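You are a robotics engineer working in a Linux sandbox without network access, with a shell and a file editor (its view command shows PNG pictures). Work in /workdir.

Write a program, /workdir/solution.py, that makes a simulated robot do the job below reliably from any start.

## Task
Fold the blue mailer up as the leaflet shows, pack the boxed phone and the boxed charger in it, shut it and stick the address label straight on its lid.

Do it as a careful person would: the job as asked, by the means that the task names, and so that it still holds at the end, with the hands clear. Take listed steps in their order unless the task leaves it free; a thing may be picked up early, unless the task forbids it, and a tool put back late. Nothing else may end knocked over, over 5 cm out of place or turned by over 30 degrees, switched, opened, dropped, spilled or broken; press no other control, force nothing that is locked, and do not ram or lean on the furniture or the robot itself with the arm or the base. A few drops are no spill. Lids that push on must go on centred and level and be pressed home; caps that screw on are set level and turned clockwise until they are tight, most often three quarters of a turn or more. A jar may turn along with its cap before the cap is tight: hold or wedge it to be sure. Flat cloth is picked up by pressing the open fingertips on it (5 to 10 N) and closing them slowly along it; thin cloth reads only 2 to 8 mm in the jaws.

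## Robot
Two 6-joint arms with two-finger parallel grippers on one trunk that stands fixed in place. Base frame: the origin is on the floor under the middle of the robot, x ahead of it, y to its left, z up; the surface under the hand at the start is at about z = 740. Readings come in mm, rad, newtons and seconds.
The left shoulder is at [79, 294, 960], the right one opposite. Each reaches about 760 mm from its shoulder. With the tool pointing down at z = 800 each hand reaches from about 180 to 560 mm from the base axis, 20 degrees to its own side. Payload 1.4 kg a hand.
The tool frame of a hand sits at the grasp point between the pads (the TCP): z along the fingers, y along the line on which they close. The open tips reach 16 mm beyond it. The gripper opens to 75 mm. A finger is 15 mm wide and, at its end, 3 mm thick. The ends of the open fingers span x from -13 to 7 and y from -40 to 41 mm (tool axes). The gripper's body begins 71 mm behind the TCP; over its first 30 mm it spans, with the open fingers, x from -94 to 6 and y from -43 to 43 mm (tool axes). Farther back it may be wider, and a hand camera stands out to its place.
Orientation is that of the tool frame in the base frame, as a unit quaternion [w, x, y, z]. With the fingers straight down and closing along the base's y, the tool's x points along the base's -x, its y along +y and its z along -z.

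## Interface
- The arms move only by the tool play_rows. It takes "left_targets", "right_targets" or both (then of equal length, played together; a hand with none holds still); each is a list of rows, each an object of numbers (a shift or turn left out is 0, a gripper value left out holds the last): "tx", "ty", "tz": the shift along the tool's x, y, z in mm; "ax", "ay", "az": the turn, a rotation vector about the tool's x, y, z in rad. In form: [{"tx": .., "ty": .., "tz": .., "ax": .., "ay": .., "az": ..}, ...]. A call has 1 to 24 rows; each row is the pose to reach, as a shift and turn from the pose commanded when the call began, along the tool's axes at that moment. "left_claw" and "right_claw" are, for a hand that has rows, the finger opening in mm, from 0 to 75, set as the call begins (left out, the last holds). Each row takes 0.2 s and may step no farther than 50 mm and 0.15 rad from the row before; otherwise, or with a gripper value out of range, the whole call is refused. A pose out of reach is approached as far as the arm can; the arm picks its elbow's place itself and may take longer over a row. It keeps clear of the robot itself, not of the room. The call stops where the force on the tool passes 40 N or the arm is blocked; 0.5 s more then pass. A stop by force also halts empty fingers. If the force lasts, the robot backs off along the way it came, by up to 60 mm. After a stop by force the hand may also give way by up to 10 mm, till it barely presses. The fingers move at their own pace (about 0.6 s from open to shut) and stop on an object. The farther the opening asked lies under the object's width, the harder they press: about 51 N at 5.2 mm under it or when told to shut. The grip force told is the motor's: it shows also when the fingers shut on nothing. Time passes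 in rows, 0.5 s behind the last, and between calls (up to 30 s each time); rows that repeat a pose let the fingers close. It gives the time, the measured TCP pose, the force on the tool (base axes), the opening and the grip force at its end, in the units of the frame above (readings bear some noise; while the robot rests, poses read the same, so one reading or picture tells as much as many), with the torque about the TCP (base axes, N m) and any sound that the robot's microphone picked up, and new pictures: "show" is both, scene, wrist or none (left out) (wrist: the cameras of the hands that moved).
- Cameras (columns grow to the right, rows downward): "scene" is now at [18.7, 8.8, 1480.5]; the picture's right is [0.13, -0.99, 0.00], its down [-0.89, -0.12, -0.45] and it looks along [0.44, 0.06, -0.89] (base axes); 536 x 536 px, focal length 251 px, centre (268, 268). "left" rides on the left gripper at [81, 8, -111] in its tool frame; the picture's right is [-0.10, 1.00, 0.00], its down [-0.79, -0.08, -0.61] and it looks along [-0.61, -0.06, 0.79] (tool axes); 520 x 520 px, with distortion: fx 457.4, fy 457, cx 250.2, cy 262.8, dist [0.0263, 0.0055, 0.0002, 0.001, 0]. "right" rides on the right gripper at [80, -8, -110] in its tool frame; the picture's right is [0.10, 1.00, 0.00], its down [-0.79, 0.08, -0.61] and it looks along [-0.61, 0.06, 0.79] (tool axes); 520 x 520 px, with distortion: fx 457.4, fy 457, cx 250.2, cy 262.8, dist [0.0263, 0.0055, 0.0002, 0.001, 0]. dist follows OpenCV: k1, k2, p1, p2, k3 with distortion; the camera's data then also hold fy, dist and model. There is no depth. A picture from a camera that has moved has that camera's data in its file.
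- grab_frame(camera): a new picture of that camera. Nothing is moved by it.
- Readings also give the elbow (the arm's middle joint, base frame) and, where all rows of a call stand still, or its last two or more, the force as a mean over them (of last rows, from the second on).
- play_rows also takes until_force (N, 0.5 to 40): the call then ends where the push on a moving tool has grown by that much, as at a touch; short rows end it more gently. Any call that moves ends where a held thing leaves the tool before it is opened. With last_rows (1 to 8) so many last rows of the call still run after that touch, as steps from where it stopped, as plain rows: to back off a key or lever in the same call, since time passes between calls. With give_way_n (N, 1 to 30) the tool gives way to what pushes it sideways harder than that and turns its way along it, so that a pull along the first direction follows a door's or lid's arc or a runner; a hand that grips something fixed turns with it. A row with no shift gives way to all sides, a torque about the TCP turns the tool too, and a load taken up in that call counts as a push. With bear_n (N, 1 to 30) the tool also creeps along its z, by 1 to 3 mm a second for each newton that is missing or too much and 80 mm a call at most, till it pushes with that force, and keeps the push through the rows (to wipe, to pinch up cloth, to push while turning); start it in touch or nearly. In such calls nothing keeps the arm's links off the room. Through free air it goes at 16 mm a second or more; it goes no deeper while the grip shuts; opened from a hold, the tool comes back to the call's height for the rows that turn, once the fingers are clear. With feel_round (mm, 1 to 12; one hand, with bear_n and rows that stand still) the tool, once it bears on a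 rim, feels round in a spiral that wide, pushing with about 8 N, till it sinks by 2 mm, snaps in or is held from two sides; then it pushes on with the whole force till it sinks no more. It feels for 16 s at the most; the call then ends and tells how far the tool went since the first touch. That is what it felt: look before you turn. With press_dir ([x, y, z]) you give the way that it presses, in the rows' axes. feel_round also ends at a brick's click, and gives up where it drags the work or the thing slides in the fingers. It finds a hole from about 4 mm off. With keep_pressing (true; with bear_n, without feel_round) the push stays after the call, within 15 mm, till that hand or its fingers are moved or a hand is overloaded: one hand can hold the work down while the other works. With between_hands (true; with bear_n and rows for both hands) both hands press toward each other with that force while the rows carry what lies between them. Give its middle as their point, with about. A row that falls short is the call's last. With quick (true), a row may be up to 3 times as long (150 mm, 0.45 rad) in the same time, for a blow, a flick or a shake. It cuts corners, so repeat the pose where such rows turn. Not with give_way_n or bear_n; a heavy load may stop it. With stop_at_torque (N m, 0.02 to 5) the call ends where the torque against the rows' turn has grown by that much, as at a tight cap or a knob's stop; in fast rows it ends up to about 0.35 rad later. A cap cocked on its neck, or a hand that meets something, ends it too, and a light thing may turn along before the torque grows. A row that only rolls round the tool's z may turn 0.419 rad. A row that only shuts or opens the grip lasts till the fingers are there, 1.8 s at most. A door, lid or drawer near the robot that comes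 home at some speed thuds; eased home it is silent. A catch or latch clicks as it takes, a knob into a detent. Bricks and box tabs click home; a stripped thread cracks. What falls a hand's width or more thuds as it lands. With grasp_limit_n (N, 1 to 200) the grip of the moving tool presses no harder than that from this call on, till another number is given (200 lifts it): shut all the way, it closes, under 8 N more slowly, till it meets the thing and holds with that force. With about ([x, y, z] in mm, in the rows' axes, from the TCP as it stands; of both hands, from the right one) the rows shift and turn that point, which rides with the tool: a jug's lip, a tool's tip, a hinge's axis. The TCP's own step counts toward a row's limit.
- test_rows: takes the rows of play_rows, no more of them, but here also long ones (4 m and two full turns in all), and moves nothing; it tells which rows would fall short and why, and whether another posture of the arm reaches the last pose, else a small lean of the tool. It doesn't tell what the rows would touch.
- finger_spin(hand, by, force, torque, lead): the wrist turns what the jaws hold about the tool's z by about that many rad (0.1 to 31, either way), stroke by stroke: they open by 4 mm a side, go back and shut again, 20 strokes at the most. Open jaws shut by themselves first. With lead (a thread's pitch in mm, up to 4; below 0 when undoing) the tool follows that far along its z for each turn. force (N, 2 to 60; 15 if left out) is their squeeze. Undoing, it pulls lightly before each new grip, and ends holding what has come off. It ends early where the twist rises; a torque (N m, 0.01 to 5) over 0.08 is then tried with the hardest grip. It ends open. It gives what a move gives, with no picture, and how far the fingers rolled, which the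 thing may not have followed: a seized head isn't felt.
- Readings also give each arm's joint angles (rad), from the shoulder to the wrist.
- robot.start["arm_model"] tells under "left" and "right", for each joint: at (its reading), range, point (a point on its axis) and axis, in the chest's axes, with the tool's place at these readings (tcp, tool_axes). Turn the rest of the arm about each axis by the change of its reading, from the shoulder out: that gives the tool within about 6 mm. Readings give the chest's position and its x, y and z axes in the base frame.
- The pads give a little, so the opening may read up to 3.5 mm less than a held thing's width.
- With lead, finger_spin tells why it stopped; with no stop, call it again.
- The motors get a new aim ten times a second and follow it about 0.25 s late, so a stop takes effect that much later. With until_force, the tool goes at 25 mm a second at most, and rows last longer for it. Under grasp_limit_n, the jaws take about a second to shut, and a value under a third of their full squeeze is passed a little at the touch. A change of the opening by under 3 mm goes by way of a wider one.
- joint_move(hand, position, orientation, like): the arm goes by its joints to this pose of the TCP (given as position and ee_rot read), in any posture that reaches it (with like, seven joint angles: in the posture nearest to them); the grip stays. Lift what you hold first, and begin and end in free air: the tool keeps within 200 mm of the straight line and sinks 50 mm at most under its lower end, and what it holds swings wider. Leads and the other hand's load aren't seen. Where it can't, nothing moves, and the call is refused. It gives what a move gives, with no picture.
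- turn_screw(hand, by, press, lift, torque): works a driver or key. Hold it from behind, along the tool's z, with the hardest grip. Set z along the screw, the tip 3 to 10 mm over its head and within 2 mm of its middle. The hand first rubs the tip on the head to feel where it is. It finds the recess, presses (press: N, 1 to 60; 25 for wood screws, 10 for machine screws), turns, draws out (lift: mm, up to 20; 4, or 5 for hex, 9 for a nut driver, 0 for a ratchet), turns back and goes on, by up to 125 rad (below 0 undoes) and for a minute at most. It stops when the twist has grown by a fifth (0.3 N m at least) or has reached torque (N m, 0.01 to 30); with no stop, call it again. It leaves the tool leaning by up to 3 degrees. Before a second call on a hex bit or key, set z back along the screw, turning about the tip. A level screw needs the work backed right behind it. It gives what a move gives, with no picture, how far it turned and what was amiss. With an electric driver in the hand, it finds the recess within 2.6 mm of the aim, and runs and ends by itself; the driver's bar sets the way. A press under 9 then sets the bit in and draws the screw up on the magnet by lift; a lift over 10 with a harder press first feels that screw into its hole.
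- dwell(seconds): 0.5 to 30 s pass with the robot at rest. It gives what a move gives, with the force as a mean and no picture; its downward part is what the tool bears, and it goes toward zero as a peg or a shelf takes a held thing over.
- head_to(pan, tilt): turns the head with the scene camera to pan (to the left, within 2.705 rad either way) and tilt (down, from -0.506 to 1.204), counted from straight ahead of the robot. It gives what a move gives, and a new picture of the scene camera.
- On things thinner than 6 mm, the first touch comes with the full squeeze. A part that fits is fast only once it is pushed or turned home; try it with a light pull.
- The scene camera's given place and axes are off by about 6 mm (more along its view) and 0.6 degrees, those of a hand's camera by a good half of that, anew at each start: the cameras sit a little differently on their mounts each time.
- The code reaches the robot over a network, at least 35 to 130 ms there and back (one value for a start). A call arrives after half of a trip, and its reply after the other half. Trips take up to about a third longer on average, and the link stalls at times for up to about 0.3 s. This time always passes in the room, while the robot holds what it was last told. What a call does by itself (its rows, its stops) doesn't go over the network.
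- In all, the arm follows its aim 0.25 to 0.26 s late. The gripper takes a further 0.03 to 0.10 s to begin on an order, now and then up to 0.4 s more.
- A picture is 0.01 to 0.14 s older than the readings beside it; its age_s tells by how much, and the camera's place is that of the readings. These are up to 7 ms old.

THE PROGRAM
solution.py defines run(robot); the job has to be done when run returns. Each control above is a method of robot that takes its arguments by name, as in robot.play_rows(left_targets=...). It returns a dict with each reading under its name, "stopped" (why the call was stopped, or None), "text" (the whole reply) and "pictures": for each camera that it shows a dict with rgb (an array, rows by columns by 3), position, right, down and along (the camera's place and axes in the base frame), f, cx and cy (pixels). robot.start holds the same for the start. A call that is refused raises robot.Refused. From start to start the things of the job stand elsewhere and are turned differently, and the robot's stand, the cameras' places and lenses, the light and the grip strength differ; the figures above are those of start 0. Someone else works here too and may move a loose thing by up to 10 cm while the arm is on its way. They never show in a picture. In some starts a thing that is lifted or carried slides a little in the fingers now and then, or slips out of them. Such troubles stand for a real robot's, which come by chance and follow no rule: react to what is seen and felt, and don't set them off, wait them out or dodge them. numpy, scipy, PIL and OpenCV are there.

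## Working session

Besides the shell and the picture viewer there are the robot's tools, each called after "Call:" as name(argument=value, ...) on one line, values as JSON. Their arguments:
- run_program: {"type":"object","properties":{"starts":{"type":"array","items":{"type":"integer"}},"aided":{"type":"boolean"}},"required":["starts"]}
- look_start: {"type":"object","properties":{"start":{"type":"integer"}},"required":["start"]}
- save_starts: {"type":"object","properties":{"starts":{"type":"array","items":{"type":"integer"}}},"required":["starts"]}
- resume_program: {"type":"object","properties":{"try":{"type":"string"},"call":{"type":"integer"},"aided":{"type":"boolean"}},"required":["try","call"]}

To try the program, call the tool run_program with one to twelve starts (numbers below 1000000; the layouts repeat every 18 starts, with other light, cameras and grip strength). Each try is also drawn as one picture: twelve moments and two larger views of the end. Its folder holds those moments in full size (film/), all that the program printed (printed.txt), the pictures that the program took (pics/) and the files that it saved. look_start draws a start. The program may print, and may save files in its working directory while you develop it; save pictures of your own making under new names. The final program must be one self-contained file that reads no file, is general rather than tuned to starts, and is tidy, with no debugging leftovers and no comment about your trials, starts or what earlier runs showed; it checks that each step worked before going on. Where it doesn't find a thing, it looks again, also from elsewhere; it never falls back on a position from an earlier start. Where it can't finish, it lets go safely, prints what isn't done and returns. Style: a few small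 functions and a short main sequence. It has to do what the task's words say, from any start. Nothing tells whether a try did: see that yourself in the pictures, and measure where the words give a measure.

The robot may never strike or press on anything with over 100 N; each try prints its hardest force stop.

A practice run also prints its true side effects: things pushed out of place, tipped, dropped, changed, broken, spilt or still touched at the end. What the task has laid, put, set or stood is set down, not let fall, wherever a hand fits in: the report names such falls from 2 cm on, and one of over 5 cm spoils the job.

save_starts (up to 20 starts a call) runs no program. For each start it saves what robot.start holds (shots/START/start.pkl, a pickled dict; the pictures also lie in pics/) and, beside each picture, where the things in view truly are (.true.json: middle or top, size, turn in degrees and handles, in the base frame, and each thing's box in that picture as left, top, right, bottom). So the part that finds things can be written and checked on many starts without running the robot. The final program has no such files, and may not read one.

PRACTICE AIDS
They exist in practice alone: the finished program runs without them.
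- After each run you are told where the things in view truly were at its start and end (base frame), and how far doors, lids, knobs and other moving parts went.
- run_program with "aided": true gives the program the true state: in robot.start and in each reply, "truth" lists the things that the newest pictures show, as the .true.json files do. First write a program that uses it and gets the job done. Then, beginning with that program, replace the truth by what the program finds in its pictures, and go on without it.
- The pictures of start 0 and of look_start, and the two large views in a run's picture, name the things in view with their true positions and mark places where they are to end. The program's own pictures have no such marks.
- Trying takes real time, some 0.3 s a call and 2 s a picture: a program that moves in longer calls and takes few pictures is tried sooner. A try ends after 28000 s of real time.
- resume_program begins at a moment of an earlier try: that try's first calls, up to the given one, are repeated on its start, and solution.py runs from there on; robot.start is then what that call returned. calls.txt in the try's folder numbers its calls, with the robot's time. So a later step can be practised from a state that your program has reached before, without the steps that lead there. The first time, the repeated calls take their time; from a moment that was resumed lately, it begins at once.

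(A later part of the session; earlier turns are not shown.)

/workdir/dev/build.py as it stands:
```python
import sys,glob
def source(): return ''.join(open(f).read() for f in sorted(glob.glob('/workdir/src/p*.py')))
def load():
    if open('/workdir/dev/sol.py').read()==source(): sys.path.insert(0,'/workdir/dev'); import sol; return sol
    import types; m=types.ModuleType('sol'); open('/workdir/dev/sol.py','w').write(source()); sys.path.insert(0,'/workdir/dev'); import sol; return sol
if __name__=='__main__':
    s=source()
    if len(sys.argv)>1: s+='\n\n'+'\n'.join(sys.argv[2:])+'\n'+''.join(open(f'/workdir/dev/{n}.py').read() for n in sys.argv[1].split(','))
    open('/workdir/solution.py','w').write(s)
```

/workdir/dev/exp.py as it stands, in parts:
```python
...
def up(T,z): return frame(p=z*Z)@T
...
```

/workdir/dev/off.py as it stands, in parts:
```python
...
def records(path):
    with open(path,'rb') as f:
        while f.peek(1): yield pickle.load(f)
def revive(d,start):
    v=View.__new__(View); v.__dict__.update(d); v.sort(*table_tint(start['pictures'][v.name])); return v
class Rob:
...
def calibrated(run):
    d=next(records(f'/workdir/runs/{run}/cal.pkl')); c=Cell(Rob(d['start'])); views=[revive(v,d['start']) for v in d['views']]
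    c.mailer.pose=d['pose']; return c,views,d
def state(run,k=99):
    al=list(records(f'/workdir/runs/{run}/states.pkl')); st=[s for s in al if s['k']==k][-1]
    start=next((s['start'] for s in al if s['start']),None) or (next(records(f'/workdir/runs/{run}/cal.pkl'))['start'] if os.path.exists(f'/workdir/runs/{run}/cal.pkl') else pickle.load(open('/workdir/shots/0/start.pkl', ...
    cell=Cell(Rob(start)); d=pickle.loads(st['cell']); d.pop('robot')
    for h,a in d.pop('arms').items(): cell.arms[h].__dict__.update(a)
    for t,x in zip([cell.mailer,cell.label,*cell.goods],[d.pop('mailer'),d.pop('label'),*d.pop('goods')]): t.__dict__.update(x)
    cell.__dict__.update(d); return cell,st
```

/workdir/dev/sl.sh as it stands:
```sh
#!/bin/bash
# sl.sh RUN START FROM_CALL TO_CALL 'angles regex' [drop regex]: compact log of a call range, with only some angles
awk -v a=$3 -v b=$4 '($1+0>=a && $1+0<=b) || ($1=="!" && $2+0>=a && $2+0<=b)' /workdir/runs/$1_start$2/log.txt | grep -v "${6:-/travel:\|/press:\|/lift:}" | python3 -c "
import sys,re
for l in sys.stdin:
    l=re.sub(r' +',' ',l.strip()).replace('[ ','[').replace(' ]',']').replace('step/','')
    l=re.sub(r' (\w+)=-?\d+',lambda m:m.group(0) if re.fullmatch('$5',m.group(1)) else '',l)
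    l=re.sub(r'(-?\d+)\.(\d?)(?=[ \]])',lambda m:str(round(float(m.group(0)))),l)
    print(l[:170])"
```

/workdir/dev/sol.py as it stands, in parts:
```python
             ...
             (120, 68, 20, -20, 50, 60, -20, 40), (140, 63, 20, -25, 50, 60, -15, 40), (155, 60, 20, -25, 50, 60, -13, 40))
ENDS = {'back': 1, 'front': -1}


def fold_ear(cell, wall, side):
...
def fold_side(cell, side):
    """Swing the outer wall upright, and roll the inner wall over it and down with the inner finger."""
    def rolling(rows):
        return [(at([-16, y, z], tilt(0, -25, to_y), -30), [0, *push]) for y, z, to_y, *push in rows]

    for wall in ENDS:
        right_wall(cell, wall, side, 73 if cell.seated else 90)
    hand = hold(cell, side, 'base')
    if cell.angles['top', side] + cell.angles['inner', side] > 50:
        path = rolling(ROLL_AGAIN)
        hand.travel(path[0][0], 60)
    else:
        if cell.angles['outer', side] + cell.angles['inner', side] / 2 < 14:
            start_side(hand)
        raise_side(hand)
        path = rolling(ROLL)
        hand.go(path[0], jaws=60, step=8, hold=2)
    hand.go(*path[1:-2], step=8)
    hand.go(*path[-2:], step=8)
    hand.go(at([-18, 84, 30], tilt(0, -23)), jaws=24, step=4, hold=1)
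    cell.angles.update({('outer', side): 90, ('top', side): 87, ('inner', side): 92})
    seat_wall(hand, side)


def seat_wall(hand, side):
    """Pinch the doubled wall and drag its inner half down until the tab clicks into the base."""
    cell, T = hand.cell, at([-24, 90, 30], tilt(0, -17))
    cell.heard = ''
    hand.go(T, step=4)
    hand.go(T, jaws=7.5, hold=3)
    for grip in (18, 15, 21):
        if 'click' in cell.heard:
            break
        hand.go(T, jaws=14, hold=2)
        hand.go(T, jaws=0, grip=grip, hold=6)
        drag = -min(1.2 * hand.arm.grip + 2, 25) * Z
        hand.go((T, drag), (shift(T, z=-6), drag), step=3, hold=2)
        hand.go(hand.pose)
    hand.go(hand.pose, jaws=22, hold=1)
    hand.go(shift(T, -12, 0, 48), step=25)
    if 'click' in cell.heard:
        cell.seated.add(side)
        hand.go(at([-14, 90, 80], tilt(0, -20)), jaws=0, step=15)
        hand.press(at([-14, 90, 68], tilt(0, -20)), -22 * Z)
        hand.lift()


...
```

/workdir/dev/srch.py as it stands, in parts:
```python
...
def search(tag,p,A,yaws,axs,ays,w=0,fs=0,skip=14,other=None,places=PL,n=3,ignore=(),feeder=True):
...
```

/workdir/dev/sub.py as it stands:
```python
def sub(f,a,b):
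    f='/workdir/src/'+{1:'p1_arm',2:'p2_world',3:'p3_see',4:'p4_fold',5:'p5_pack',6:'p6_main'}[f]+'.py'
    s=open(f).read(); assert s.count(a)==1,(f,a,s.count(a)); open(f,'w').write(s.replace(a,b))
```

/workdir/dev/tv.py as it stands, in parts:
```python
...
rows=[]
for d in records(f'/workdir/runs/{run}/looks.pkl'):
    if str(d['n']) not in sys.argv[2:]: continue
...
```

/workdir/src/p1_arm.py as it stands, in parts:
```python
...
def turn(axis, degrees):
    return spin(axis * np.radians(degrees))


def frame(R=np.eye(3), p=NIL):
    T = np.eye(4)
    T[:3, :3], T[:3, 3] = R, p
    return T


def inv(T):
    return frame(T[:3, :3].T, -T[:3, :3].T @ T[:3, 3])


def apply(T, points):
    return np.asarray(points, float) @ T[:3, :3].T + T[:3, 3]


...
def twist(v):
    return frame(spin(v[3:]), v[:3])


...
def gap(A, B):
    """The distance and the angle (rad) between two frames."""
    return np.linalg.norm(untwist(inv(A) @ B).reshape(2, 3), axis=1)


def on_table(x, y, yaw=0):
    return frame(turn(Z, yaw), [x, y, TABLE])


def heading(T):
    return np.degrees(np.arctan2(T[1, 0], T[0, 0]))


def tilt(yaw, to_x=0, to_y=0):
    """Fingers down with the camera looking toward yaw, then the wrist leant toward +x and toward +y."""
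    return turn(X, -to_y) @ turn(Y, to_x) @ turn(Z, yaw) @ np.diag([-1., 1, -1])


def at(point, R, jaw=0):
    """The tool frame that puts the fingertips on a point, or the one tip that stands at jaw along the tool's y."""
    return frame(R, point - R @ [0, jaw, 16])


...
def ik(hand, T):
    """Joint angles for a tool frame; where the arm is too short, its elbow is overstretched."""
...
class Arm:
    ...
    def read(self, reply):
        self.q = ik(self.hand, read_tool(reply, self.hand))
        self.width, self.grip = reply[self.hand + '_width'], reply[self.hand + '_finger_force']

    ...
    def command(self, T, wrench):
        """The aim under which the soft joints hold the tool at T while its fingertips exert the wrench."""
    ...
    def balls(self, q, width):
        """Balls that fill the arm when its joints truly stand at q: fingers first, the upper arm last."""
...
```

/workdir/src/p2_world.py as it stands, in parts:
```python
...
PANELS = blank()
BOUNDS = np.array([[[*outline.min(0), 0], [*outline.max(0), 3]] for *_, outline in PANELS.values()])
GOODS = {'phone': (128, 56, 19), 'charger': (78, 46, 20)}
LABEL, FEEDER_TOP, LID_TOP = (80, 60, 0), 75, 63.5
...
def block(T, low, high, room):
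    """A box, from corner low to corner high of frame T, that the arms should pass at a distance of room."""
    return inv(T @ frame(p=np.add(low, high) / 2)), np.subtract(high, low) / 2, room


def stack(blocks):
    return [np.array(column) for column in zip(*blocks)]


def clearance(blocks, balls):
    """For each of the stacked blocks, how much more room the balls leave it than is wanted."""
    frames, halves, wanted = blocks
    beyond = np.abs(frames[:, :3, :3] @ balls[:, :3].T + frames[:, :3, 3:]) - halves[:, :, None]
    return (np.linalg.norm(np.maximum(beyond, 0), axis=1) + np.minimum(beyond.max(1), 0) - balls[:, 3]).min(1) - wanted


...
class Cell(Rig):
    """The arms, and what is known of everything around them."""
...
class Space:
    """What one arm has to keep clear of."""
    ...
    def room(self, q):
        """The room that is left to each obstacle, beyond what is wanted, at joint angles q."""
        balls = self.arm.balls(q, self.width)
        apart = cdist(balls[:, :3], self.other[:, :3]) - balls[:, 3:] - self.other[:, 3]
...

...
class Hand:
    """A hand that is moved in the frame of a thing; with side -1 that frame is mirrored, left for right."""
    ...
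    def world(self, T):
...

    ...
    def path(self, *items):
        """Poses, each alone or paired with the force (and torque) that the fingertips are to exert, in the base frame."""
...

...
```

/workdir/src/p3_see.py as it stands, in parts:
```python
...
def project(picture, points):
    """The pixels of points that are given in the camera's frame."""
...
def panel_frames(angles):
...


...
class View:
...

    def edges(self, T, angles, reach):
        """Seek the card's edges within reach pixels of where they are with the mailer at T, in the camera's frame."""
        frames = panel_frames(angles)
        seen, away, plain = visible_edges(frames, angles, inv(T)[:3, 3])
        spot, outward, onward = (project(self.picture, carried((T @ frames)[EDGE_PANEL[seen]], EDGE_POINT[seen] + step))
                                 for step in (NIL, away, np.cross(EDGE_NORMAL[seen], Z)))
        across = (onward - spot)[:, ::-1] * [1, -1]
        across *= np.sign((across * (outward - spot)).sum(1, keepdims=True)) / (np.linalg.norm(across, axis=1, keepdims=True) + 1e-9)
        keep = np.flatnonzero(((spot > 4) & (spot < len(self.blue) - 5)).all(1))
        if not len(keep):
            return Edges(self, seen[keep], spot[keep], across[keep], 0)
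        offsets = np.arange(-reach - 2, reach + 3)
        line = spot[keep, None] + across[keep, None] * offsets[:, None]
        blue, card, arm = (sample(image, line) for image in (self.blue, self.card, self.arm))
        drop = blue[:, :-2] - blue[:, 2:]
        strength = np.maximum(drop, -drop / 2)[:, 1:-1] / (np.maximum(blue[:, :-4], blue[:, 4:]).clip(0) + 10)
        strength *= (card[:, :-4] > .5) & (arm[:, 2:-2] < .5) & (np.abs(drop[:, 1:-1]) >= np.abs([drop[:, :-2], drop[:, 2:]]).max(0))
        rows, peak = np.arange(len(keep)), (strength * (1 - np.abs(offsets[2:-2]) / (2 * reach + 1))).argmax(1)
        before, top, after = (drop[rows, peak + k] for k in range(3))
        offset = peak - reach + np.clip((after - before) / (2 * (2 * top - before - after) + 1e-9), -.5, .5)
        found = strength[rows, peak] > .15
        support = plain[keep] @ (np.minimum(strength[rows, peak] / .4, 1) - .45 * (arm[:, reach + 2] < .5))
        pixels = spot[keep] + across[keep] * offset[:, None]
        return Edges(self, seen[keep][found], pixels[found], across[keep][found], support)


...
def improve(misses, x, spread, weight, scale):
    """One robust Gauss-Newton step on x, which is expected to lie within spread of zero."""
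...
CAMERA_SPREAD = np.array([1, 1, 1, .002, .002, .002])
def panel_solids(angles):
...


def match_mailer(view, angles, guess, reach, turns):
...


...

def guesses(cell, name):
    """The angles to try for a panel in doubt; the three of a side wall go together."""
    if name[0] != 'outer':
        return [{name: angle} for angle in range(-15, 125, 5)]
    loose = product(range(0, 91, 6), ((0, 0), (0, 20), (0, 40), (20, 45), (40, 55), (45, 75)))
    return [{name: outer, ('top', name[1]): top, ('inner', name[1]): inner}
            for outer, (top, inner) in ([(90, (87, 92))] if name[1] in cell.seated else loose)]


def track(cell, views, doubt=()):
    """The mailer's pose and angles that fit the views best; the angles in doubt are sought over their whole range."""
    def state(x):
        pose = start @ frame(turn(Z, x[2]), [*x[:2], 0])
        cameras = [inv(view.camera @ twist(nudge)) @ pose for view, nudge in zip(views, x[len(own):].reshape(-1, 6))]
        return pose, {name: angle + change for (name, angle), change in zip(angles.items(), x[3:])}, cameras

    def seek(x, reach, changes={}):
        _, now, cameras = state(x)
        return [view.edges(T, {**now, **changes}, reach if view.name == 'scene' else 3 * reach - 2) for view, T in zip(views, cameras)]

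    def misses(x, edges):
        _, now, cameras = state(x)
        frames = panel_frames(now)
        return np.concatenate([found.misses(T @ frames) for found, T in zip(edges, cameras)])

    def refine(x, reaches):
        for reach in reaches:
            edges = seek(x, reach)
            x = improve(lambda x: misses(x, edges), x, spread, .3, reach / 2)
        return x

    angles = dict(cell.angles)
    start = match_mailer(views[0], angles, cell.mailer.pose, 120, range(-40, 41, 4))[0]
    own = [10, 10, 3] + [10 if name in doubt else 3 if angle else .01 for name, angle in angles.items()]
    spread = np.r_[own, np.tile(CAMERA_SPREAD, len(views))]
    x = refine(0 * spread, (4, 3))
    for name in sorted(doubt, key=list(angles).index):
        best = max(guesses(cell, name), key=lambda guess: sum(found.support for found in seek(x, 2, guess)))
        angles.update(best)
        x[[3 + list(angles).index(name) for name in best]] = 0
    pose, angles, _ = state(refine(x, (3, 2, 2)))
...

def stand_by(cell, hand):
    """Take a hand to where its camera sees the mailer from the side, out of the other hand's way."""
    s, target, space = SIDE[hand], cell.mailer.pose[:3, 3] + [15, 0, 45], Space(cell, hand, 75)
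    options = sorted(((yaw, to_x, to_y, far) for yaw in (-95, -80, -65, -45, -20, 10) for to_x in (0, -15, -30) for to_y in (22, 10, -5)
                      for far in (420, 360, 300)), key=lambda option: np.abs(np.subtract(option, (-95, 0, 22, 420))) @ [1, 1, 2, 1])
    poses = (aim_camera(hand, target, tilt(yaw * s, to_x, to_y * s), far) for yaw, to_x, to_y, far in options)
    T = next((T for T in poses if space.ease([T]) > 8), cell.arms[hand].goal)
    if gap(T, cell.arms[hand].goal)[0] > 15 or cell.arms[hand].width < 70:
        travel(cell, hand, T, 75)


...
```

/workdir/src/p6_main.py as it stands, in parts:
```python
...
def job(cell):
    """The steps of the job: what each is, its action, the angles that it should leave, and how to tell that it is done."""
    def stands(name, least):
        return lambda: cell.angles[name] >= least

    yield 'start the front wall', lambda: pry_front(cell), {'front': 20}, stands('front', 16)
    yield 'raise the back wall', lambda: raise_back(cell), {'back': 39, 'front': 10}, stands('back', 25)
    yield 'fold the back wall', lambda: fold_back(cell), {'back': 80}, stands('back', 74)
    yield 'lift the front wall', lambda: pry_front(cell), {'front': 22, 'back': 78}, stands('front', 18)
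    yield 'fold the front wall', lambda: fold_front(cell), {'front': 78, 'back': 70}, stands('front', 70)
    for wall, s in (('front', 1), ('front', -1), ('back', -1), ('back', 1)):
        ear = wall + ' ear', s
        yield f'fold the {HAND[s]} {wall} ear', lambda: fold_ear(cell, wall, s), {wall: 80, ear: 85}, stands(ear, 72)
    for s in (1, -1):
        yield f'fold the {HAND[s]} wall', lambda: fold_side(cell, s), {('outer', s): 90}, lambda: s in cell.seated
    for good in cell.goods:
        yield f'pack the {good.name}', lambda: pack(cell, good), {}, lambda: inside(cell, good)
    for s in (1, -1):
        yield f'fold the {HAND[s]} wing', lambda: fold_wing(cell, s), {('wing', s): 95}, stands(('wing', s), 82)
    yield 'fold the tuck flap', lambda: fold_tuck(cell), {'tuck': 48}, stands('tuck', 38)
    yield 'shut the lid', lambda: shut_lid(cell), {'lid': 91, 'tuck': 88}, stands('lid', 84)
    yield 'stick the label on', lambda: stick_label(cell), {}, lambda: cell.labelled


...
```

View /workdir/v/t.png

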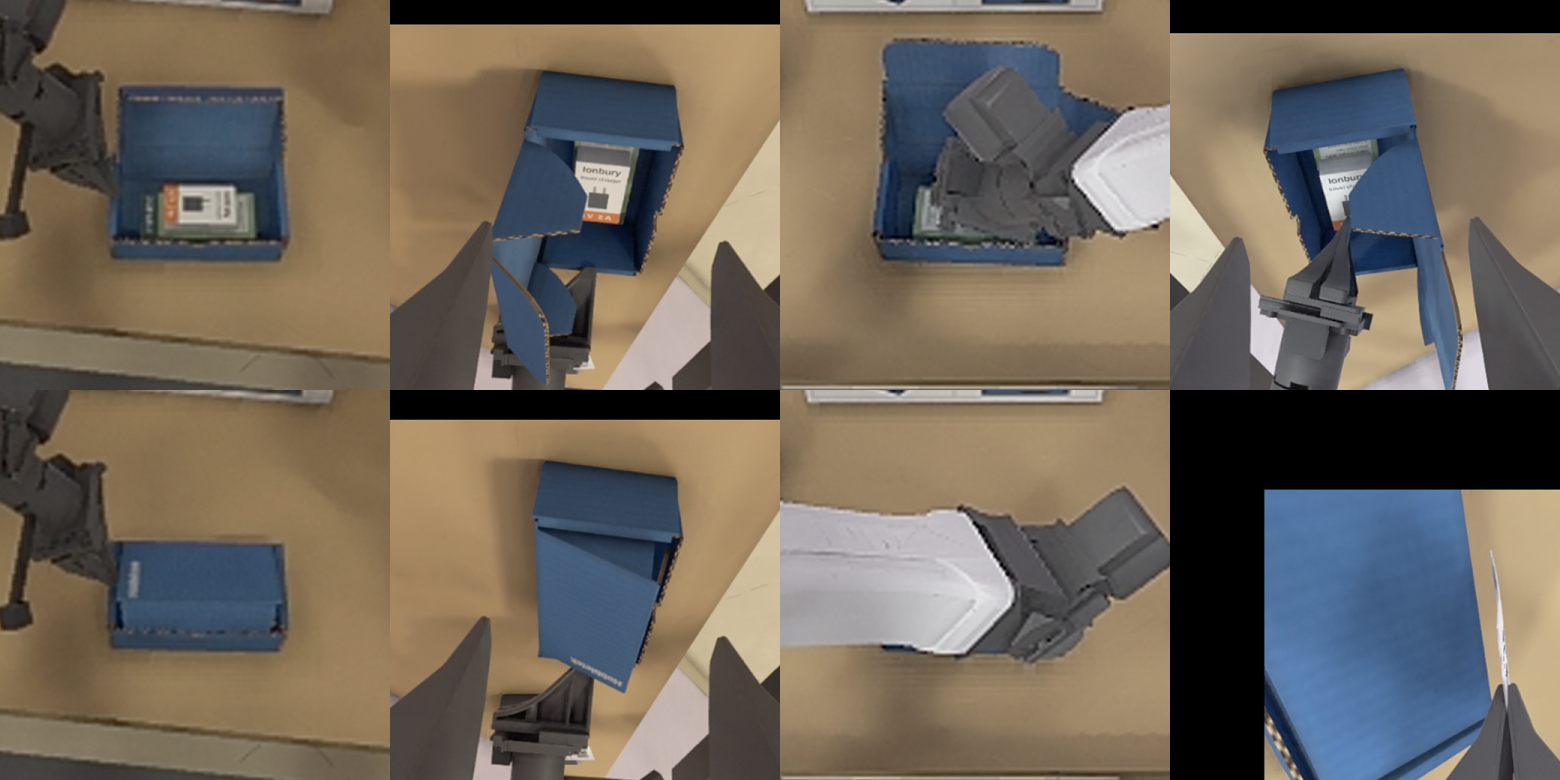

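```bash
cd /workdir; cat > /tmp/e.py <<'EOF'
import sys; sys.path.insert(0,'/workdir/dev')
from sub import sub
s=open('/workdir/src/p3_see.py').read()
a=s.index('def guesses'); b=s.index('def stand_by')
s=s[:a]+'''def guesses(cell, name):
    """The angles to try for a panel in doubt; the three of a side wall go together, and the lid with its flap."""
    if name[0] == 'outer':
        return [{name: outer, ('top', name[1]): top, ('inner', name[1]): inner} for outer in range(0, 91, 6)
                for top, inner in ((0, 0), (0, 20), (0, 40), (20, 45), (40, 55), (45, 75))]
    if name == 'lid':
        return [{name: lid, 'tuck': tuck} for lid in range(0, 93, 7) for tuck in (30, 50, 70, 88, 105)]
    return [{name: angle} for angle in (range(82, 93, 3) if cell.seated and name in ENDS else range(-15, 125, 5))]


def track(cell, views, doubt=()):
    """The mailer's pose and angles that fit the views best; the angles in doubt are sought over their whole range."""
    def refine(start, angles, reaches):
        def state(x):
            pose = start @ frame(turn(Z, x[2]), [*x[:2], 0])
            cameras = [inv(view.camera @ twist(nudge)) @ pose for view, nudge in zip(views, x[len(own):].reshape(-1, 6))]
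            return pose, {name: angle + change for (name, angle), change in zip(angles.items(), x[3:])}, cameras

        def misses(x):
            _, now, cameras = state(x)
            frames = panel_frames(now)
            return np.concatenate([found.misses(T @ frames) for found, T in zip(edges, cameras)])

        own = [10, 10, 3] + [.01 if name in fixed else 10 if name in doubt else 3 if angle else .01 for name, angle in angles.items()]
        spread = np.r_[own, np.tile(CAMERA_SPREAD, len(views))]
        x = 0 * spread
        for reach in reaches:
            _, now, cameras = state(x)
            edges = [view.edges(T, now, view.reach(reach)) for view, T in zip(views, cameras)]
            x = improve(misses, x, spread, .3, reach / 2)
        return state(x)

    def likeness(cameras, angles):
        return sum(view.edges(T, angles, view.reach(2)).support + view.cover(T, angles) for view, T in zip(views, cameras))

    def fit(start):
        pose, angles, cameras = refine(start, cell.angles, (4, 3))
        for name in angles:
            if name in doubt and name not in fixed:
                angles.update(max(guesses(cell, name), key=lambda guess: likeness(cameras, {**angles, **guess})))
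        pose, angles, cameras = refine(pose, angles, (3, 2, 2))
        return likeness(cameras, angles) - 15 * (gap(pose, cell.mailer.pose)[0] > 8), pose, angles

    fixed = [(name, side) for name in SEATED for side in cell.seated]
    starts = [cell.mailer.pose, match_mailer(views[0], cell.angles, cell.mailer.pose, 120, range(-40, 41, 4))[0]]
    _, pose, angles = max(map(fit, starts[:1 + (gap(*starts) @ [1, 100] > 8)]), key=lambda option: option[0])
    return pose, {name: round(angle, 1) for name, angle in angles.items()}


'''+s[b:]
open('/workdir/src/p3_see.py','w').write(s)
sub(3,'''    def edges(self, T, angles, reach):''','''    def cover(self, T, angles):
        """How much more card than table is seen where the mailer would be at T, in units of 200 square mm."""
        shape = np.zeros(self.card.shape, np.uint8)
        for solid in panel_solids(angles):
            cv2.fillPoly(shape, [np.int32(project(self.picture, apply(T, solid)).clip(-2000, 2000) * 16)], 1, shift=4)
        return cv2.mean(self.card - self.table, shape)[0] * cv2.countNonZero(shape) * (T[:3, 3] @ T[:3, 3]) / self.picture['f'] ** 2 / 200

    def reach(self, steps):
        """About so many pixels of the head camera, in those of this one."""
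        return steps if self.name == 'scene' else 3 * steps - 2

    def edges(self, T, angles, reach):''')
sub(2,'''GOODS = {''','''ENDS = {'back': 1, 'front': -1}
SEATED = {'outer': 89.6, 'top': 88, 'inner': 91, 'front ear': 89.4, 'back ear': 89.4}     # the angles of a finished side
GOODS = {''')
sub(4,"ENDS = {'back': 1, 'front': -1}\n","")
sub(4,"""    cell.angles.update({('outer', side): 90, ('top', side): 87, ('inner', side): 92})
    seat_wall""","""    seat_wall""")
sub(4,"""        cell.seated.add(side)
""","""        cell.seated.add(side)
        cell.angles.update({(name, side): angle for name, angle in SEATED.items()})
""")
sub(6,"{('outer', s): 90}, lambda: s in cell.seated","{('outer', s): 89.6, 'front': 88, 'back': 88}, lambda: s in cell.seated")
sub(6,"{('wing', s): 95}","{('wing', s): 90, 'back': 89}")
sub(6,"{'tuck': 48}","{'tuck': 48, 'back': 85}")
sub(6,"{'lid': 91, 'tuck': 88}","{'lid': 91, 'tuck': 88, 'back': 90}")
sub(3,"            if name in doubt and name not in fixed:","            if name in doubt and name not in fixed + ['tuck'] * ('lid' in doubt):")
EOF
python3 /tmp/e.py; cat > dev/ttrack.py <<'EOF'
"""ttrack.py RUN.. : replay the tracker on dumped looks (prior = truth disturbed), error statistics"""
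from off import *
from multiprocessing import Pool
def one(run):
    start=[s['start'] for s in records(f'/workdir/runs/{run}/states.pkl') if s['start']]
    start=start[0] if start else next(records(f'/workdir/runs/{run}/cal.pkl'))['start']; out=[]; rng=np.random.default_rng(0)
    for d in records(f'/workdir/runs/{run}/looks.pkl'):
        if d['TM'] is None or d['n']<int(os.environ.get('FROM',0)) or (not d['doubt'] and not os.environ.get('ALL')): continue
        c=Cell(Rob(start)); c.mailer.pose=d['pose']; TA={**c.angles,**d['TA']}
        doubt=list(d['doubt']); c.seated={s for s in(1,-1) if TA['top',s]>70 and TA['outer',s]>88}
        c.angles={k:(d['angles'][k] if k in doubt else v+rng.normal()*2 if abs(v)>2 else 0) for k,v in TA.items()}
        if doubt and len(c.seated)==2 and 'back' not in doubt: doubt.append('back'); c.angles['back']=85 if doubt[0]=='tuck' else 89
        for s in c.seated: c.angles.update({(n,s):a for n,a in SEATED.items()})
        t=time.process_time(); P,A=track(c,[revive(v,start) for v in d['views']],doubt)
        out.append((run,d['n'],*(P-d['TM'])[:2,3],heading(P)-heading(d['TM']),{k:(A[k],TA[k]) for k in A if (k in doubt or abs(A[k]-TA[k])>5) and not(k[0] in SEATED and k[1] in c.seated)},time.process_time()-t))
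    return out
if __name__=='__main__':
    runs=[os.path.basename(p) for a in sys.argv[1:] for p in sorted(glob.glob(f'/workdir/runs/{a}*'))]
    R=sum(Pool(2).map(one,runs,1),[]); E={}
    for r in R:
        for k,(a,t) in r[5].items(): E.setdefault(k[0] if isinstance(k,tuple) else k,[]).append(a-t)
        bad={k:f'{a:.0f}/{t:.0f}' for k,(a,t) in r[5].items() if abs(a-t)>float(os.environ.get('L',9)) and t>-5}
        if bad or np.hypot(*r[2:4])>5: print(r[0][4:],r[1],np.array(r[2:5]),str(bad).replace("'",""))
    print('pose rms',np.sqrt((np.array([r[2:5] for r in R])**2).mean(0)),'time',np.mean([r[6] for r in R]))
    for k,e in E.items(): print(k,len(e),f'median {np.median(e):.1f} p80 {np.percentile(np.abs(e),80):.1f} max {np.abs(e).max():.0f}')
EOF
cd dev; python3 -c "import build; build.load()"; time ALL=1 python3 ttrack.py 089
```

```text
start1 493 [3.  0.  0.2] {(inner, 1): 58/68}
start1 523 [ 2.1 -0.1 -0.1] {front: 68/79}
start1 593 [ 2.9  0.5 -0.4] {(top, 1): 34/5, (inner, 1): 48/73}
start1 597 [ 3.4  1.  -0.4] {front: 68/78}
start14 670 [ 0.1 -1.3 -0.4] {tuck: 111/102}
start3 625 [21.   1.1 -0.3] {}
start3 759 [ 1.9  0.6 -0.1] {lid: 82/91}
start5 550 [-0.5  1.7  0.5] {(top, -1): 39/69, (inner, -1): 54/109}
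pose rms [2.3 1.1 0.3] time 1.1798839669968049
front 72 median 0.0 p80 1.2 max 10
back 64 median -0.2 p80 0.6 max 5
front ear 21 median -1.3 p80 2.3 max 7
back ear 10 median 0.1 p80 2.0 max 3
outer 6 median -0.7 p80 1.6 max 6
inner 5 median -10.3 p80 30.7 max 55
top 4 median 0.3 p80 29.6 max 30
wing 7 median 1.8 p80 2.7 max 3
tuck 8 median 0.2 p80 1.6 max 9
lid 5 median -0.9 p80 2.7 max 9
real	3m18.670s
user	6m9.723s
sys	0m2.486s
```

```bash
cd /workdir; grep -A1 " ! .*reach" runs/089_start1/log.txt | cut -c1-250 | head -8; bash dev/sl.sh 089 1 445 490 'F|B|lo|lt|li' | sed 's/fold_side\///' | cut -c1-120; echo;  bash dev/sl.sh 089 5 443 548 'F|B|ro|rt|ri' | sed 's/fold_side\///; s/M\[[^]]*\]//' | grep -v "start_side\|raise_side" | cut -c1-120
```

```text
   ! 482 ["left hand out of reach, approached as far as the arm can: row 5 (row 5: the arm would meet the robot's body; short by 6.0 mm and 0.0 rad)"]
482 fold_side/seat_wall:1214     l [-25.6  94.7  24. ] e[0. 0. 0.] w9 g35 r25 | M[368 63 1.2] lfe=90 F=82 lo=90 rfe=80 lt=68 li=112 lbe=90 B=82 rbe=85 rw=7 lw=4
--
   ! 582 ["left hand out of reach, approached as far as the arm can: row 3 (row 3: the arm would meet the robot's body; short by 11.0 mm and 0.035 rad)"]
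582 fold_side/seat_wall:1214     l [-19.   75.2  31.3] e[0. 0. 0.] w56 g19 r13 | M[347 107 3.0] lfe=129 F=92 lo=84 rfe=63 lt=-4 li=119 lbe=88 B=82 rbe=84 rw=7 lw=4
--
   ! 683 ["left hand out of reach, approached as far as the arm can: row 5 (row 5: the arm would meet the robot's body; short by 5.0 mm and 0.0 rad)"]
683 fold_side/seat_wall:1214     l [-23.4  79.1  22.4] e[0. 0. 0.] w54 g15 r18 | M[350 122 -13.4] lfe=93 F=84 lo=84 rfe=63 li=121 lbe=89 B=81 rbe=84 rw=7 lw=3
445 TRACK ['s', 'l'] err [3 0 -1] lbe:79/82 B:84/84 rw:0/7 lw:0/3 (1.1s)
448 right_wall:1124 l [53 123 121] e[-1 1 -1] w0 g42 r8 | M[368 63 1] F=77 B=90
449 right_wall:1125 l [73 164 138] e[1 2 1] w0 g41 r5 | M[368 63 1] F=77 B=84
452 right_wall:1124 l [-64 62 51] e[0 2 3] w0 g42 r10 | M[368 63 1] F=93 B=84
453 right_wall:1125 l [-80 102 64] e[2 2 1] w0 g41 r6 | M[368 63 1] F=82 B=84
457 start_side:1149 l [-28 220 7] e[-1 0 -2] w30 g0 r5 | M[368 63 1] F=82 B=84
458 start_side:1150 l [-26 208 4] e[2 0 1] w30 g4 r8 | M[368 63 1] F=82 B=84
459 start_side:1151 l [-26 179 50] e[1 -21 3] w30 g0 r5 | M[368 63 1] F=82 B=84
460 start_side:1156 l [-25 197 50] e[2 -4 2] w30 g0 r3 | M[368 63 1] F=82 B=84
463 start_side:1149 l [-28 222 8] e[-1 1 -1] w30 g0 r4 | M[368 63 1] F=82 B=84
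464 start_side:1150 l [-27 208 4] e[0 -1 1] w31 g5 r11 | M[368 63 1] F=82 B=84
465 start_side:1151 l [-27 197 49] e[0 -3 2] w30 g2 r8 | M[368 63 1] F=82 lo=7 lt=15 li=14 B=84
466 start_side:1153 l [-27 166 91] e[0 -6 -2] w30 g1 r5 | M[368 63 1] F=82 lo=27 lt=24 li=14 B=84
467 start_side:1154 l [-28 224 27] e[-1 2 -2] w30 g0 r5 | M[368 63 1] F=82 lo=9 lt=9 B=84
470 raise_side:1167 l [-16 235 4] e[0 0 0] w0 g42 r5 | M[368 63 1] F=82 lo=6 lt=7 B=84
471 raise_side:1168 l [-14 226 7] e[2 1 2] w0 g42 r7 | M[368 63 1] F=82 lo=5 lt=10 B=84
472 raise_side:1169 l [-12 184 83] e[4 -4 3] w0 g42 r5 | M[368 63 1] F=82 lo=29 lt=23 li=12 B=84
473 raise_side:1170 l [-15 90 105] e[1 -3 0] w0 g41 r3 | M[368 63 1] F=81 lo=87 lt=17 li=6 B=82
474 fold_side:1194 l [-15 95 94] e[1 -4 1] w60 g0 r3 | M[368 63 1] F=81 lo=90 lt=32 li=13 B=82
475 fold_side:1195 l [-15 80 61] e[1 0 -2] w60 g0 r6 | M[368 63 1] F=81 lo=90 lt=72 li=20 B=82
476 fold_side:1196 l [-16 79 28] e[0 -3 -2] w60 g0 r6 | M[368 63 1] F=81 lo=90 lt=76 li=60 B=82
477 fold_side:1197 l [-17 85 28] e[1 1 -2] w24 g2 r4 | M[368 63 1] F=82 lo=89 lt=73 li=88 B=82
478 seat_wall:1206 l [-19 86 30] e[5 -4 0] w24 g1 r4 | M[368 63 1] F=82 lo=89 lt=72 li=88 B=82
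479 seat_wall:1207 l [-19 91 30] e[5 1 0] w9 g8 r5 | M[368 63 1] F=82 lo=90 lt=68 li=112 B=82
480 seat_wall:1211 l [-19 89 30] e[5 -1 0] w14 g1 r2 | M[368 63 1] F=82 lo=90 lt=66 li=106 B=82
481 seat_wall:1212 l [-19 92 30] e[5 2 0] w9 g35 r2 | M[368 63 1] F=82 lo=90 lt=68 li=112 B=82
! 482 ["left hand out of reach, approached as far as the arm can: row 5 (row 5: the arm would meet the robot's body; sho
482 seat_wall:1214 l [-26 95 24] e[0 0 0] w9 g35 r25 | M[368 63 1] F=82 lo=90 lt=68 li=112 B=82
483 let_go/let_go:1564 r [-12 -38 4] e[1 -1 0] w0 g38 r13 | M[368 63 1] F=82 lo=90 lt=68 li=112 B=82

443 TRACK ['s', 'l'] err [-1 0 0] lfe:79/89 lo:90/90 lbe:78/89 rw:0/8 (0.5s)
450 TRACK ['s', 'l'] err [-1 0 0] lfe:78/89 lbe:78/89 rw:0/8 (0.4s)
486 fold_side:1194 r [-16 -94 96] e[0 5 3] w60 g0 r5 |  F=83 rt=4 B=83
487 fold_side:1195 r [-25 -82 56] e[-9 -2 -6] w60 g0 r3 |  F=83 rt=4 B=83
488 fold_side:1196 r [-25 -91 23] e[-9 -9 -6] w60 g0 r5 |  F=83 rt=4 B=83
489 fold_side:1197 r [-20 -83 30] e[-2 1 0] w24 g0 r7 |  F=83 rt=4 B=83
490 seat_wall:1206 r [-24 -92 31] e[0 -2 1] w24 g0 r5 |  F=83 rt=4 B=83
491 seat_wall:1207 r [-24 -92 31] e[0 -2 1] w8 g0 r5 |  F=83 rt=4 B=83
492 seat_wall:1211 r [-24 -91 31] e[0 -1 1] w14 g0 r2 |  F=83 rt=4 B=83
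493 seat_wall:1212 r [-23 -89 31] e[1 1 1] w2 g24 r1 |  F=83 rt=4 B=83
494 seat_wall:1214 r [-25 -92 20] e[-1 -2 -4] w3 g19 r24 |  F=91 rt=4 B=83
495 seat_wall:1215 r [-18 -89 25] e[7 2 5] w3 g19 r4 |  F=91 rt=4 B=83
496 seat_wall:1211 r [-26 -91 32] e[-2 -1 2] w14 g0 r3 |  F=91 rt=4 B=83
497 seat_wall:1212 r [-25 -90 32] e[-1 0 2] w2 g17 r4 |  F=91 rt=4 B=83
498 seat_wall:1214 r [-31 -92 26] e[-7 -2 2] w3 g17 r27 |  F=91 rt=4 B=83
499 seat_wall:1215 r [-26 -89 31] e[5 3 5] w2 g16 r2 |  F=91 rt=4 B=83
500 seat_wall:1211 r [-25 -89 32] e[-1 1 2] w14 g0 r3 |  F=91 rt=4 B=83
501 seat_wall:1212 r [-22 -90 33] e[2 0 3] w2 g21 r3 |  F=91 rt=4 B=83
502 seat_wall:1214 r [-29 -93 24] e[-5 -3 0] w2 g22 r28 |  F=91 rt=4 B=83
503 seat_wall:1215 r [-23 -90 33] e[7 4 8] w2 g22 r8 |  F=91 rt=4 B=83
504 seat_wall:1216 r [-19 -90 36] e[4 0 3] w22 g0 r2 |  F=91 rt=4 B=83
505 seat_wall:1217 r [-36 -89 81] e[0 1 3] w22 g0 r4 |  F=91 rt=4 B=83
510 TRACK ['s', 'r'] err [0 2 0] lfe:79/90 rt:1/4 ro:1/0 lbe:78/89 rw:0/8 (1.5s)
526 fold_side:1194 r [-15 -94 98] e[1 4 6] w61 g0 r4 |  F=91 ri=12 rt=30 ro=90 B=83
527 fold_side:1195 r [-16 -76 64] e[0 4 2] w60 g1 r3 |  F=91 ri=12 rt=75 ro=90 B=83
528 fold_side:1196 r [-17 -80 31] e[-1 2 1] w60 g0 r5 |  F=91 ri=43 rt=90 ro=90 B=83
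529 fold_side:1197 r [-16 -85 31] e[2 -1 1] w24 g1 r4 |  F=91 ri=74 rt=85 ro=89 B=83
530 seat_wall:1206 r [-18 -85 34] e[6 5 4] w24 g1 r6 |  F=91 ri=69 rt=88 ro=89 B=83
531 seat_wall:1207 r [-19 -87 34] e[5 3 4] w15 g42 r4 |  F=91 ri=90 rt=78 ro=90 B=83
532 seat_wall:1211 r [-19 -87 34] e[5 3 4] w16 g12 r3 |  F=91 ri=91 rt=78 ro=90 B=83
533 seat_wall:1212 r [-19 -87 34] e[5 3 4] w15 g17 r2 |  F=91 ri=92 rt=77 ro=90 B=83
534 seat_wall:1214 r [-24 -90 28] e[0 0 4] w15 g16 r27 |  F=91 ri=93 rt=76 ro=90 B=83
535 seat_wall:1215 r [-18 -88 34] e[6 2 6] w14 g18 r4 |  F=91 ri=97 rt=74 ro=90 B=83
536 seat_wall:1211 r [-18 -89 35] e[6 1 5] w14 g15 r7 |  F=91 ri=99 rt=73 ro=90 B=83
537 seat_wall:1212 r [-18 -89 35] e[6 1 5] w13 g13 r3 |  F=91 ri=100 rt=72 ro=90 B=83
538 seat_wall:1214 r [-23 -90 29] e[1 0 5] w13 g13 r23 |  F=91 ri=100 rt=72 ro=90 B=83
539 seat_wall:1215 r [-18 -90 34] e[5 1 4] w12 g9 r2 |  F=91 ri=102 rt=71 ro=90 B=83
540 seat_wall:1211 r [-19 -89 34] e[5 1 4] w17 g2 r8 |  F=91 ri=98 rt=71 ro=89 B=83
541 seat_wall:1212 r [-19 -90 35] e[5 0 5] w10 g15 r3 |  F=91 ri=109 rt=69 ro=90 B=83
542 seat_wall:1214 r [-24 -92 30] e[0 -2 6] w9 g24 r25 |  F=91 ri=110 rt=70 ro=90 B=83
543 seat_wall:1215 r [-18 -91 35] e[5 1 5] w9 g25 r6 |  F=91 ri=110 rt=70 ro=90 B=83
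544 seat_wall:1216 r [-15 -90 41] e[3 2 5] w22 g0 r6 |  F=91 ri=109 rt=69 ro=90 B=83
545 seat_wall:1217 r [-37 -90 81] e[-1 0 3] w22 g0 r6 |  F=91 ri=109 rt=69 ro=90 B=83
```

```bash
cd /workdir; for s in 3 5 8 14; do echo "-- $s"; grep "seat_wall:12\(07\|1[0-5]\)\|fold_side:119[67]\|click\|start_side:1151\|raise_side:1170" runs/089_start$s/log.txt | python3 -c "
import sys,re
o=''
for l in sys.stdin:
    if 'click' in l: o+=' CLICK'; continue
    m=re.search(r'(\d+) \S+:(\d+) +([lr]) \[(.*?)\] e\[(.*?)\] w(\d+) g(\d+) r(\d+)',l); h=m[3]; A=dict(re.findall(r'(\w+)=(-?\d+)',l)); g=lambda k:A.get(k,'0')
    e=[round(float(x)) for x in m[5].split()]
    if m[2]=='1151': o+=f'\n{m[1]}{h} st({g(h+\"o\")},{g(h+\"t\")},{g(h+\"i\")} ey{e[1]})'
    elif m[2]=='1170': o+=f' up({g(h+\"o\")},{g(h+\"t\")},{g(h+\"i\")}) F{g(\"F\")} B{g(\"B\")}'
    elif m[2] in('1196','1197'): o+=f' roll({g(h+\"t\")},{g(h+\"i\")})'
    elif m[2] in('1207','1212'): o+=f' p(w{m[6]} g{m[7]} {g(h+\"t\")},{g(h+\"i\")})'
    elif m[2]=='1214': o+=f' D(w{m[6]} g{m[7]} r{m[8]} ez{e[2]} {g(h+\"t\")},{g(h+\"i\")})'
print(o.strip())"; done
```

```text
-- 3
396l st(0,0,0 ey-24)
402l st(0,0,0 ey-25)
408l st(0,0,0 ey-24)
414l st(7,15,14 ey-5) up(86,19,6) F82 B81 roll(77,60) roll(76,84) p(w9 g14 68,112) p(w9 g32 69,111) D(w9 g33 r28 ez0 70,110) p(w9 g11 68,112) D(w9 g12 r17 ez-2 75,105) p(w9 g22 73,107) D(w9 g23 r28 ez-2 76,104) roll(73,106) roll(73,106) p(w8 g31 73,107) p(w9 g18 73,107) CLICK D(w9 g18 r22 ez-6 82,98)
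514r st(0,0,0 ey25)
520r st(7,15,15 ey6) up(31,16,6) F89 B85 roll(96,37) roll(95,65) p(w9 g36 68,112) p(w9 g32 70,110) D(w9 g31 r29 ez-1 71,109) p(w9 g14 74,106) CLICK D(w10 g14 r18 ez-6 87,94)
-- 5
391l st(0,0,0 ey-22)
397l st(0,0,0 ey-23)
403l st(0,0,0 ey-20)
409l st(6,16,15 ey-5) up(86,18,6) F83 B82 roll(87,50) roll(87,75) p(w16 g31 76,93) p(w14 g16 74,97) D(w15 g15 r26 ez-2 74,98) p(w9 g18 70,110) CLICK D(w9 g19 r27 ez-2 83,97)
459r st(0,0,0 ey26)
465r st(0,0,0 ey24)
471r st(0,0,0 ey25)
477r st(8,14,14 ey7) up(0,4,0) F83 B83 roll(4,0) roll(4,0) p(w8 g0 4,0) p(w2 g24 4,0) D(w3 g19 r24 ez-4 4,0) p(w2 g17 4,0) D(w3 g17 r27 ez2 4,0) p(w2 g21 4,0) D(w2 g22 r28 ez0 4,0)
516r st(7,19,14 ey7) up(86,20,6) F91 B83 roll(90,43) roll(85,74) p(w15 g42 78,90) p(w15 g17 77,92) D(w15 g16 r27 ez4 76,93) p(w13 g13 72,100) D(w13 g13 r23 ez5 72,100) p(w10 g15 69,109) D(w9 g24 r25 ez6 70,110) roll(49,66) roll(0,116) p(w10 g26 13,140) p(w9 g17 35,130) D(w9 g18 r28 ez6 74,106) p(w8 g32 61,118) D(w8 g32 r28 ez3 61,118) p(w8 g34 58,122) D(w9 g34 r29 ez4 59,120)
-- 8
557l st(0,0,0 ey-25)
563l st(0,0,0 ey-23)
569l st(0,0,0 ey-24)
575l st(4,18,15 ey-3) up(86,25,6) F83 B84 roll(91,43) roll(90,71) p(w9 g19 69,111) p(w9 g15 70,110) CLICK D(w9 g16 r23 ez-4 81,99)
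625r st(0,0,0 ey22)
631r st(0,0,0 ey21)
637r st(0,0,0 ey21)
643r st(8,12,11 ey6) up(0,0,0) F84 B84 roll(0,0) roll(0,0) p(w7 g2 0,0) p(w2 g28 0,0) D(w3 g16 r23 ez-12 0,0) p(w2 g20 0,0) D(w3 g18 r25 ez-11 0,0) p(w2 g25 0,0) D(w2 g24 r28 ez-8 0,0)
682r st(6,14,13 ey2) up(71,49,8) F91 B84 roll(92,52) roll(90,74) p(w9 g35 69,111) p(w9 g38 69,111) D(w9 g37 r28 ez-8 69,111) p(w9 g15 69,111) CLICK D(w9 g16 r23 ez-6 81,99)
-- 14
367l st(7,14,14 ey-5) up(86,20,7) F83 B82 roll(87,50) roll(87,75) p(w9 g11 69,111) p(w9 g18 70,110) CLICK D(w9 g19 r27 ez0 83,97)
414r st(0,0,0 ey24)
420r st(0,0,0 ey23)
426r st(0,0,0 ey23)
432r st(7,15,14 ey4) up(29,17,6) F83 B83 roll(88,48) roll(88,73) p(w9 g13 70,110) p(w9 g15 70,110) CLICK D(w9 g16 r23 ez-3 82,99)
```

```bash
cd /workdir/dev; cat > t5.py <<'EOF'
from off import *
cell,st=state('089_start1',9)
pl=stack([block(np.eye(4), [-77, -420, 815], [162, 420, 858], 0)])
for bx,by in ((368,63),(355,30),(377,30),(368,-10)):
  cell.mailer.pose=on_table(bx,by)
  for name,side in (('left',1),('right',-1)):
    h=Hand(cell,name,side); out=[]
    for x,lean,fx in ((-24,-17,0),(-24,-17,4),(-24,-17,7),(-30,-10,0),(-30,-10,4),(-30,-5,0)):
        T,w=h.path((at([x,90,24],tilt(0,lean)),[fx,0,-26]))[0]; aim=h.arm.command(T,w)
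        out.append(round(clearance(pl,h.arm.balls(ik(name,aim),10))[0]))
    print(bx,by,name,out)
cell.angles.update(front=85,back=85)
for x,lean in ((-24,-17),(-30,-10),(-28,-13),(-30,-5)):
    h=Hand(cell,'left',1); T=h.world(at([x,90,28],tilt(0,lean))); r=Space(cell,'left',10).room(ik('left',T)); print(x,lean,{n:round(v+12) for n,v in zip(PANELS,r[9:]) if n in('front','back','lid',('wing',1))})
EOF
python3 t5.py; cd ..;  bash dev/sl.sh 089 5 476 485 'ro|rt|ri' | sed 's/fold_side\///' | cut -c1-120; bash dev/sl.sh 089 8 642 650 'ro|rt|ri' | sed 's/fold_side\///' | cut -c1-120; bash dev/sl.sh 089 3 519 528 'ro|rt|ri' | sed 's/fold_side\///' | cut -c1-120
```

```text
368 63 left [-19, -1, 15, 8, 29, 28]
368 63 right [9, 25, 39, 27, 44, 46]
355 30 left [-26, -10, 5, -4, 16, 16]
355 30 right [-7, 9, 23, 14, 32, 33]
377 30 left [-6, 11, 26, 17, 37, 37]
377 30 right [13, 30, 44, 35, 53, 54]
368 -10 left [-12, 3, 17, 9, 28, 28]
368 -10 right [6, 23, 38, 27, 44, 45]
-24 -17 {'front': 13, 'back': 52, 'lid': 21, ('wing', 1): 21}
-30 -10 {'front': 13, 'back': 46, 'lid': 12, ('wing', 1): 12}
-28 -13 {'front': 12, 'back': 49, 'lid': 16, ('wing', 1): 16}
-30 -5 {'front': 15, 'back': 39, 'lid': 2, ('wing', 1): 2}
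476 start_side:1150 r [-27 -203 5] e[0 5 2] w31 g4 r11 | M[371 64 0]
477 start_side:1151 r [-28 -193 51] e[0 7 4] w31 g2 r6 | M[371 65 0] ri=14 rt=14 ro=8
478 start_side:1153 r [-22 -155 96] e[5 17 3] w30 g0 r4 | M[371 65 0] ri=-2 rt=2
479 start_side:1154 r [-28 -222 32] e[-1 -1 2] w30 g0 r9 | M[371 64 0] ri=-2 rt=2
482 raise_side:1167 r [-15 -234 4] e[1 1 0] w0 g33 r3 | M[371 64 0] ri=-2 rt=2
483 raise_side:1168 r [-14 -222 6] e[2 3 2] w0 g34 r7 | M[371 64 0] rt=3
484 raise_side:1169 r [-17 -176 85] e[-1 13 5] w0 g34 r6 | M[371 64 0] rt=4
485 raise_side:1170 r [-16 -84 108] e[0 8 4] w0 g34 r1 | M[371 64 0] rt=4
642 start_side:1150 r [-26 -202 4] e[1 7 2] w31 g4 r11 | M[370 39 0]
643 start_side:1151 r [-26 -194 46] e[1 6 -2] w31 g2 r5 | M[370 39 0] ro=8 rt=12 ri=11
644 start_side:1153 r [-26 -155 90] e[1 17 -3] w30 g0 r6 | M[370 39 0]
645 start_side:1154 r [-33 -226 26] e[-6 -4 -4] w30 g0 r5 | M[370 39 0]
648 raise_side:1167 r [-21 -237 2] e[-5 -2 -2] w0 g41 r1 | M[370 39 0]
649 raise_side:1168 r [-16 -220 3] e[0 5 -2] w0 g40 r7 | M[370 39 0]
650 raise_side:1169 r [-20 -179 78] e[-4 10 -2] w0 g41 r4 | M[370 39 0]
519 start_side:1150 r [-26 -205 4] e[1 4 1] w31 g4 r11 | M[375 38 -2]
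520 start_side:1151 r [-26 -194 49] e[1 6 2] w30 g2 r5 | M[375 38 -2] ri=15 rt=15 ro=7
521 start_side:1153 r [-26 -163 93] e[1 9 0] w30 g0 r3 | M[375 38 -2] ri=13 rt=24 ro=28
522 start_side:1154 r [-28 -221 29] e[-2 1 0] w30 g0 r5 | M[375 38 -2] rt=9 ro=10
525 raise_side:1167 r [-18 -236 3] e[-2 -1 -1] w0 g38 r5 | M[375 38 -2] rt=8 ro=8
526 raise_side:1168 r [-14 -224 5] e[2 2 1] w0 g38 r7 | M[375 38 -2] rt=8 ro=6
527 raise_side:1169 r [-13 -180 83] e[3 8 4] w0 g38 r5 | M[375 38 -2] ri=12 rt=23 ro=31
528 raise_side:1170 r [-14 -87 106] e[2 5 1] w0 g38 r6 | M[375 38 -2] ri=6 rt=16 ro=31
```

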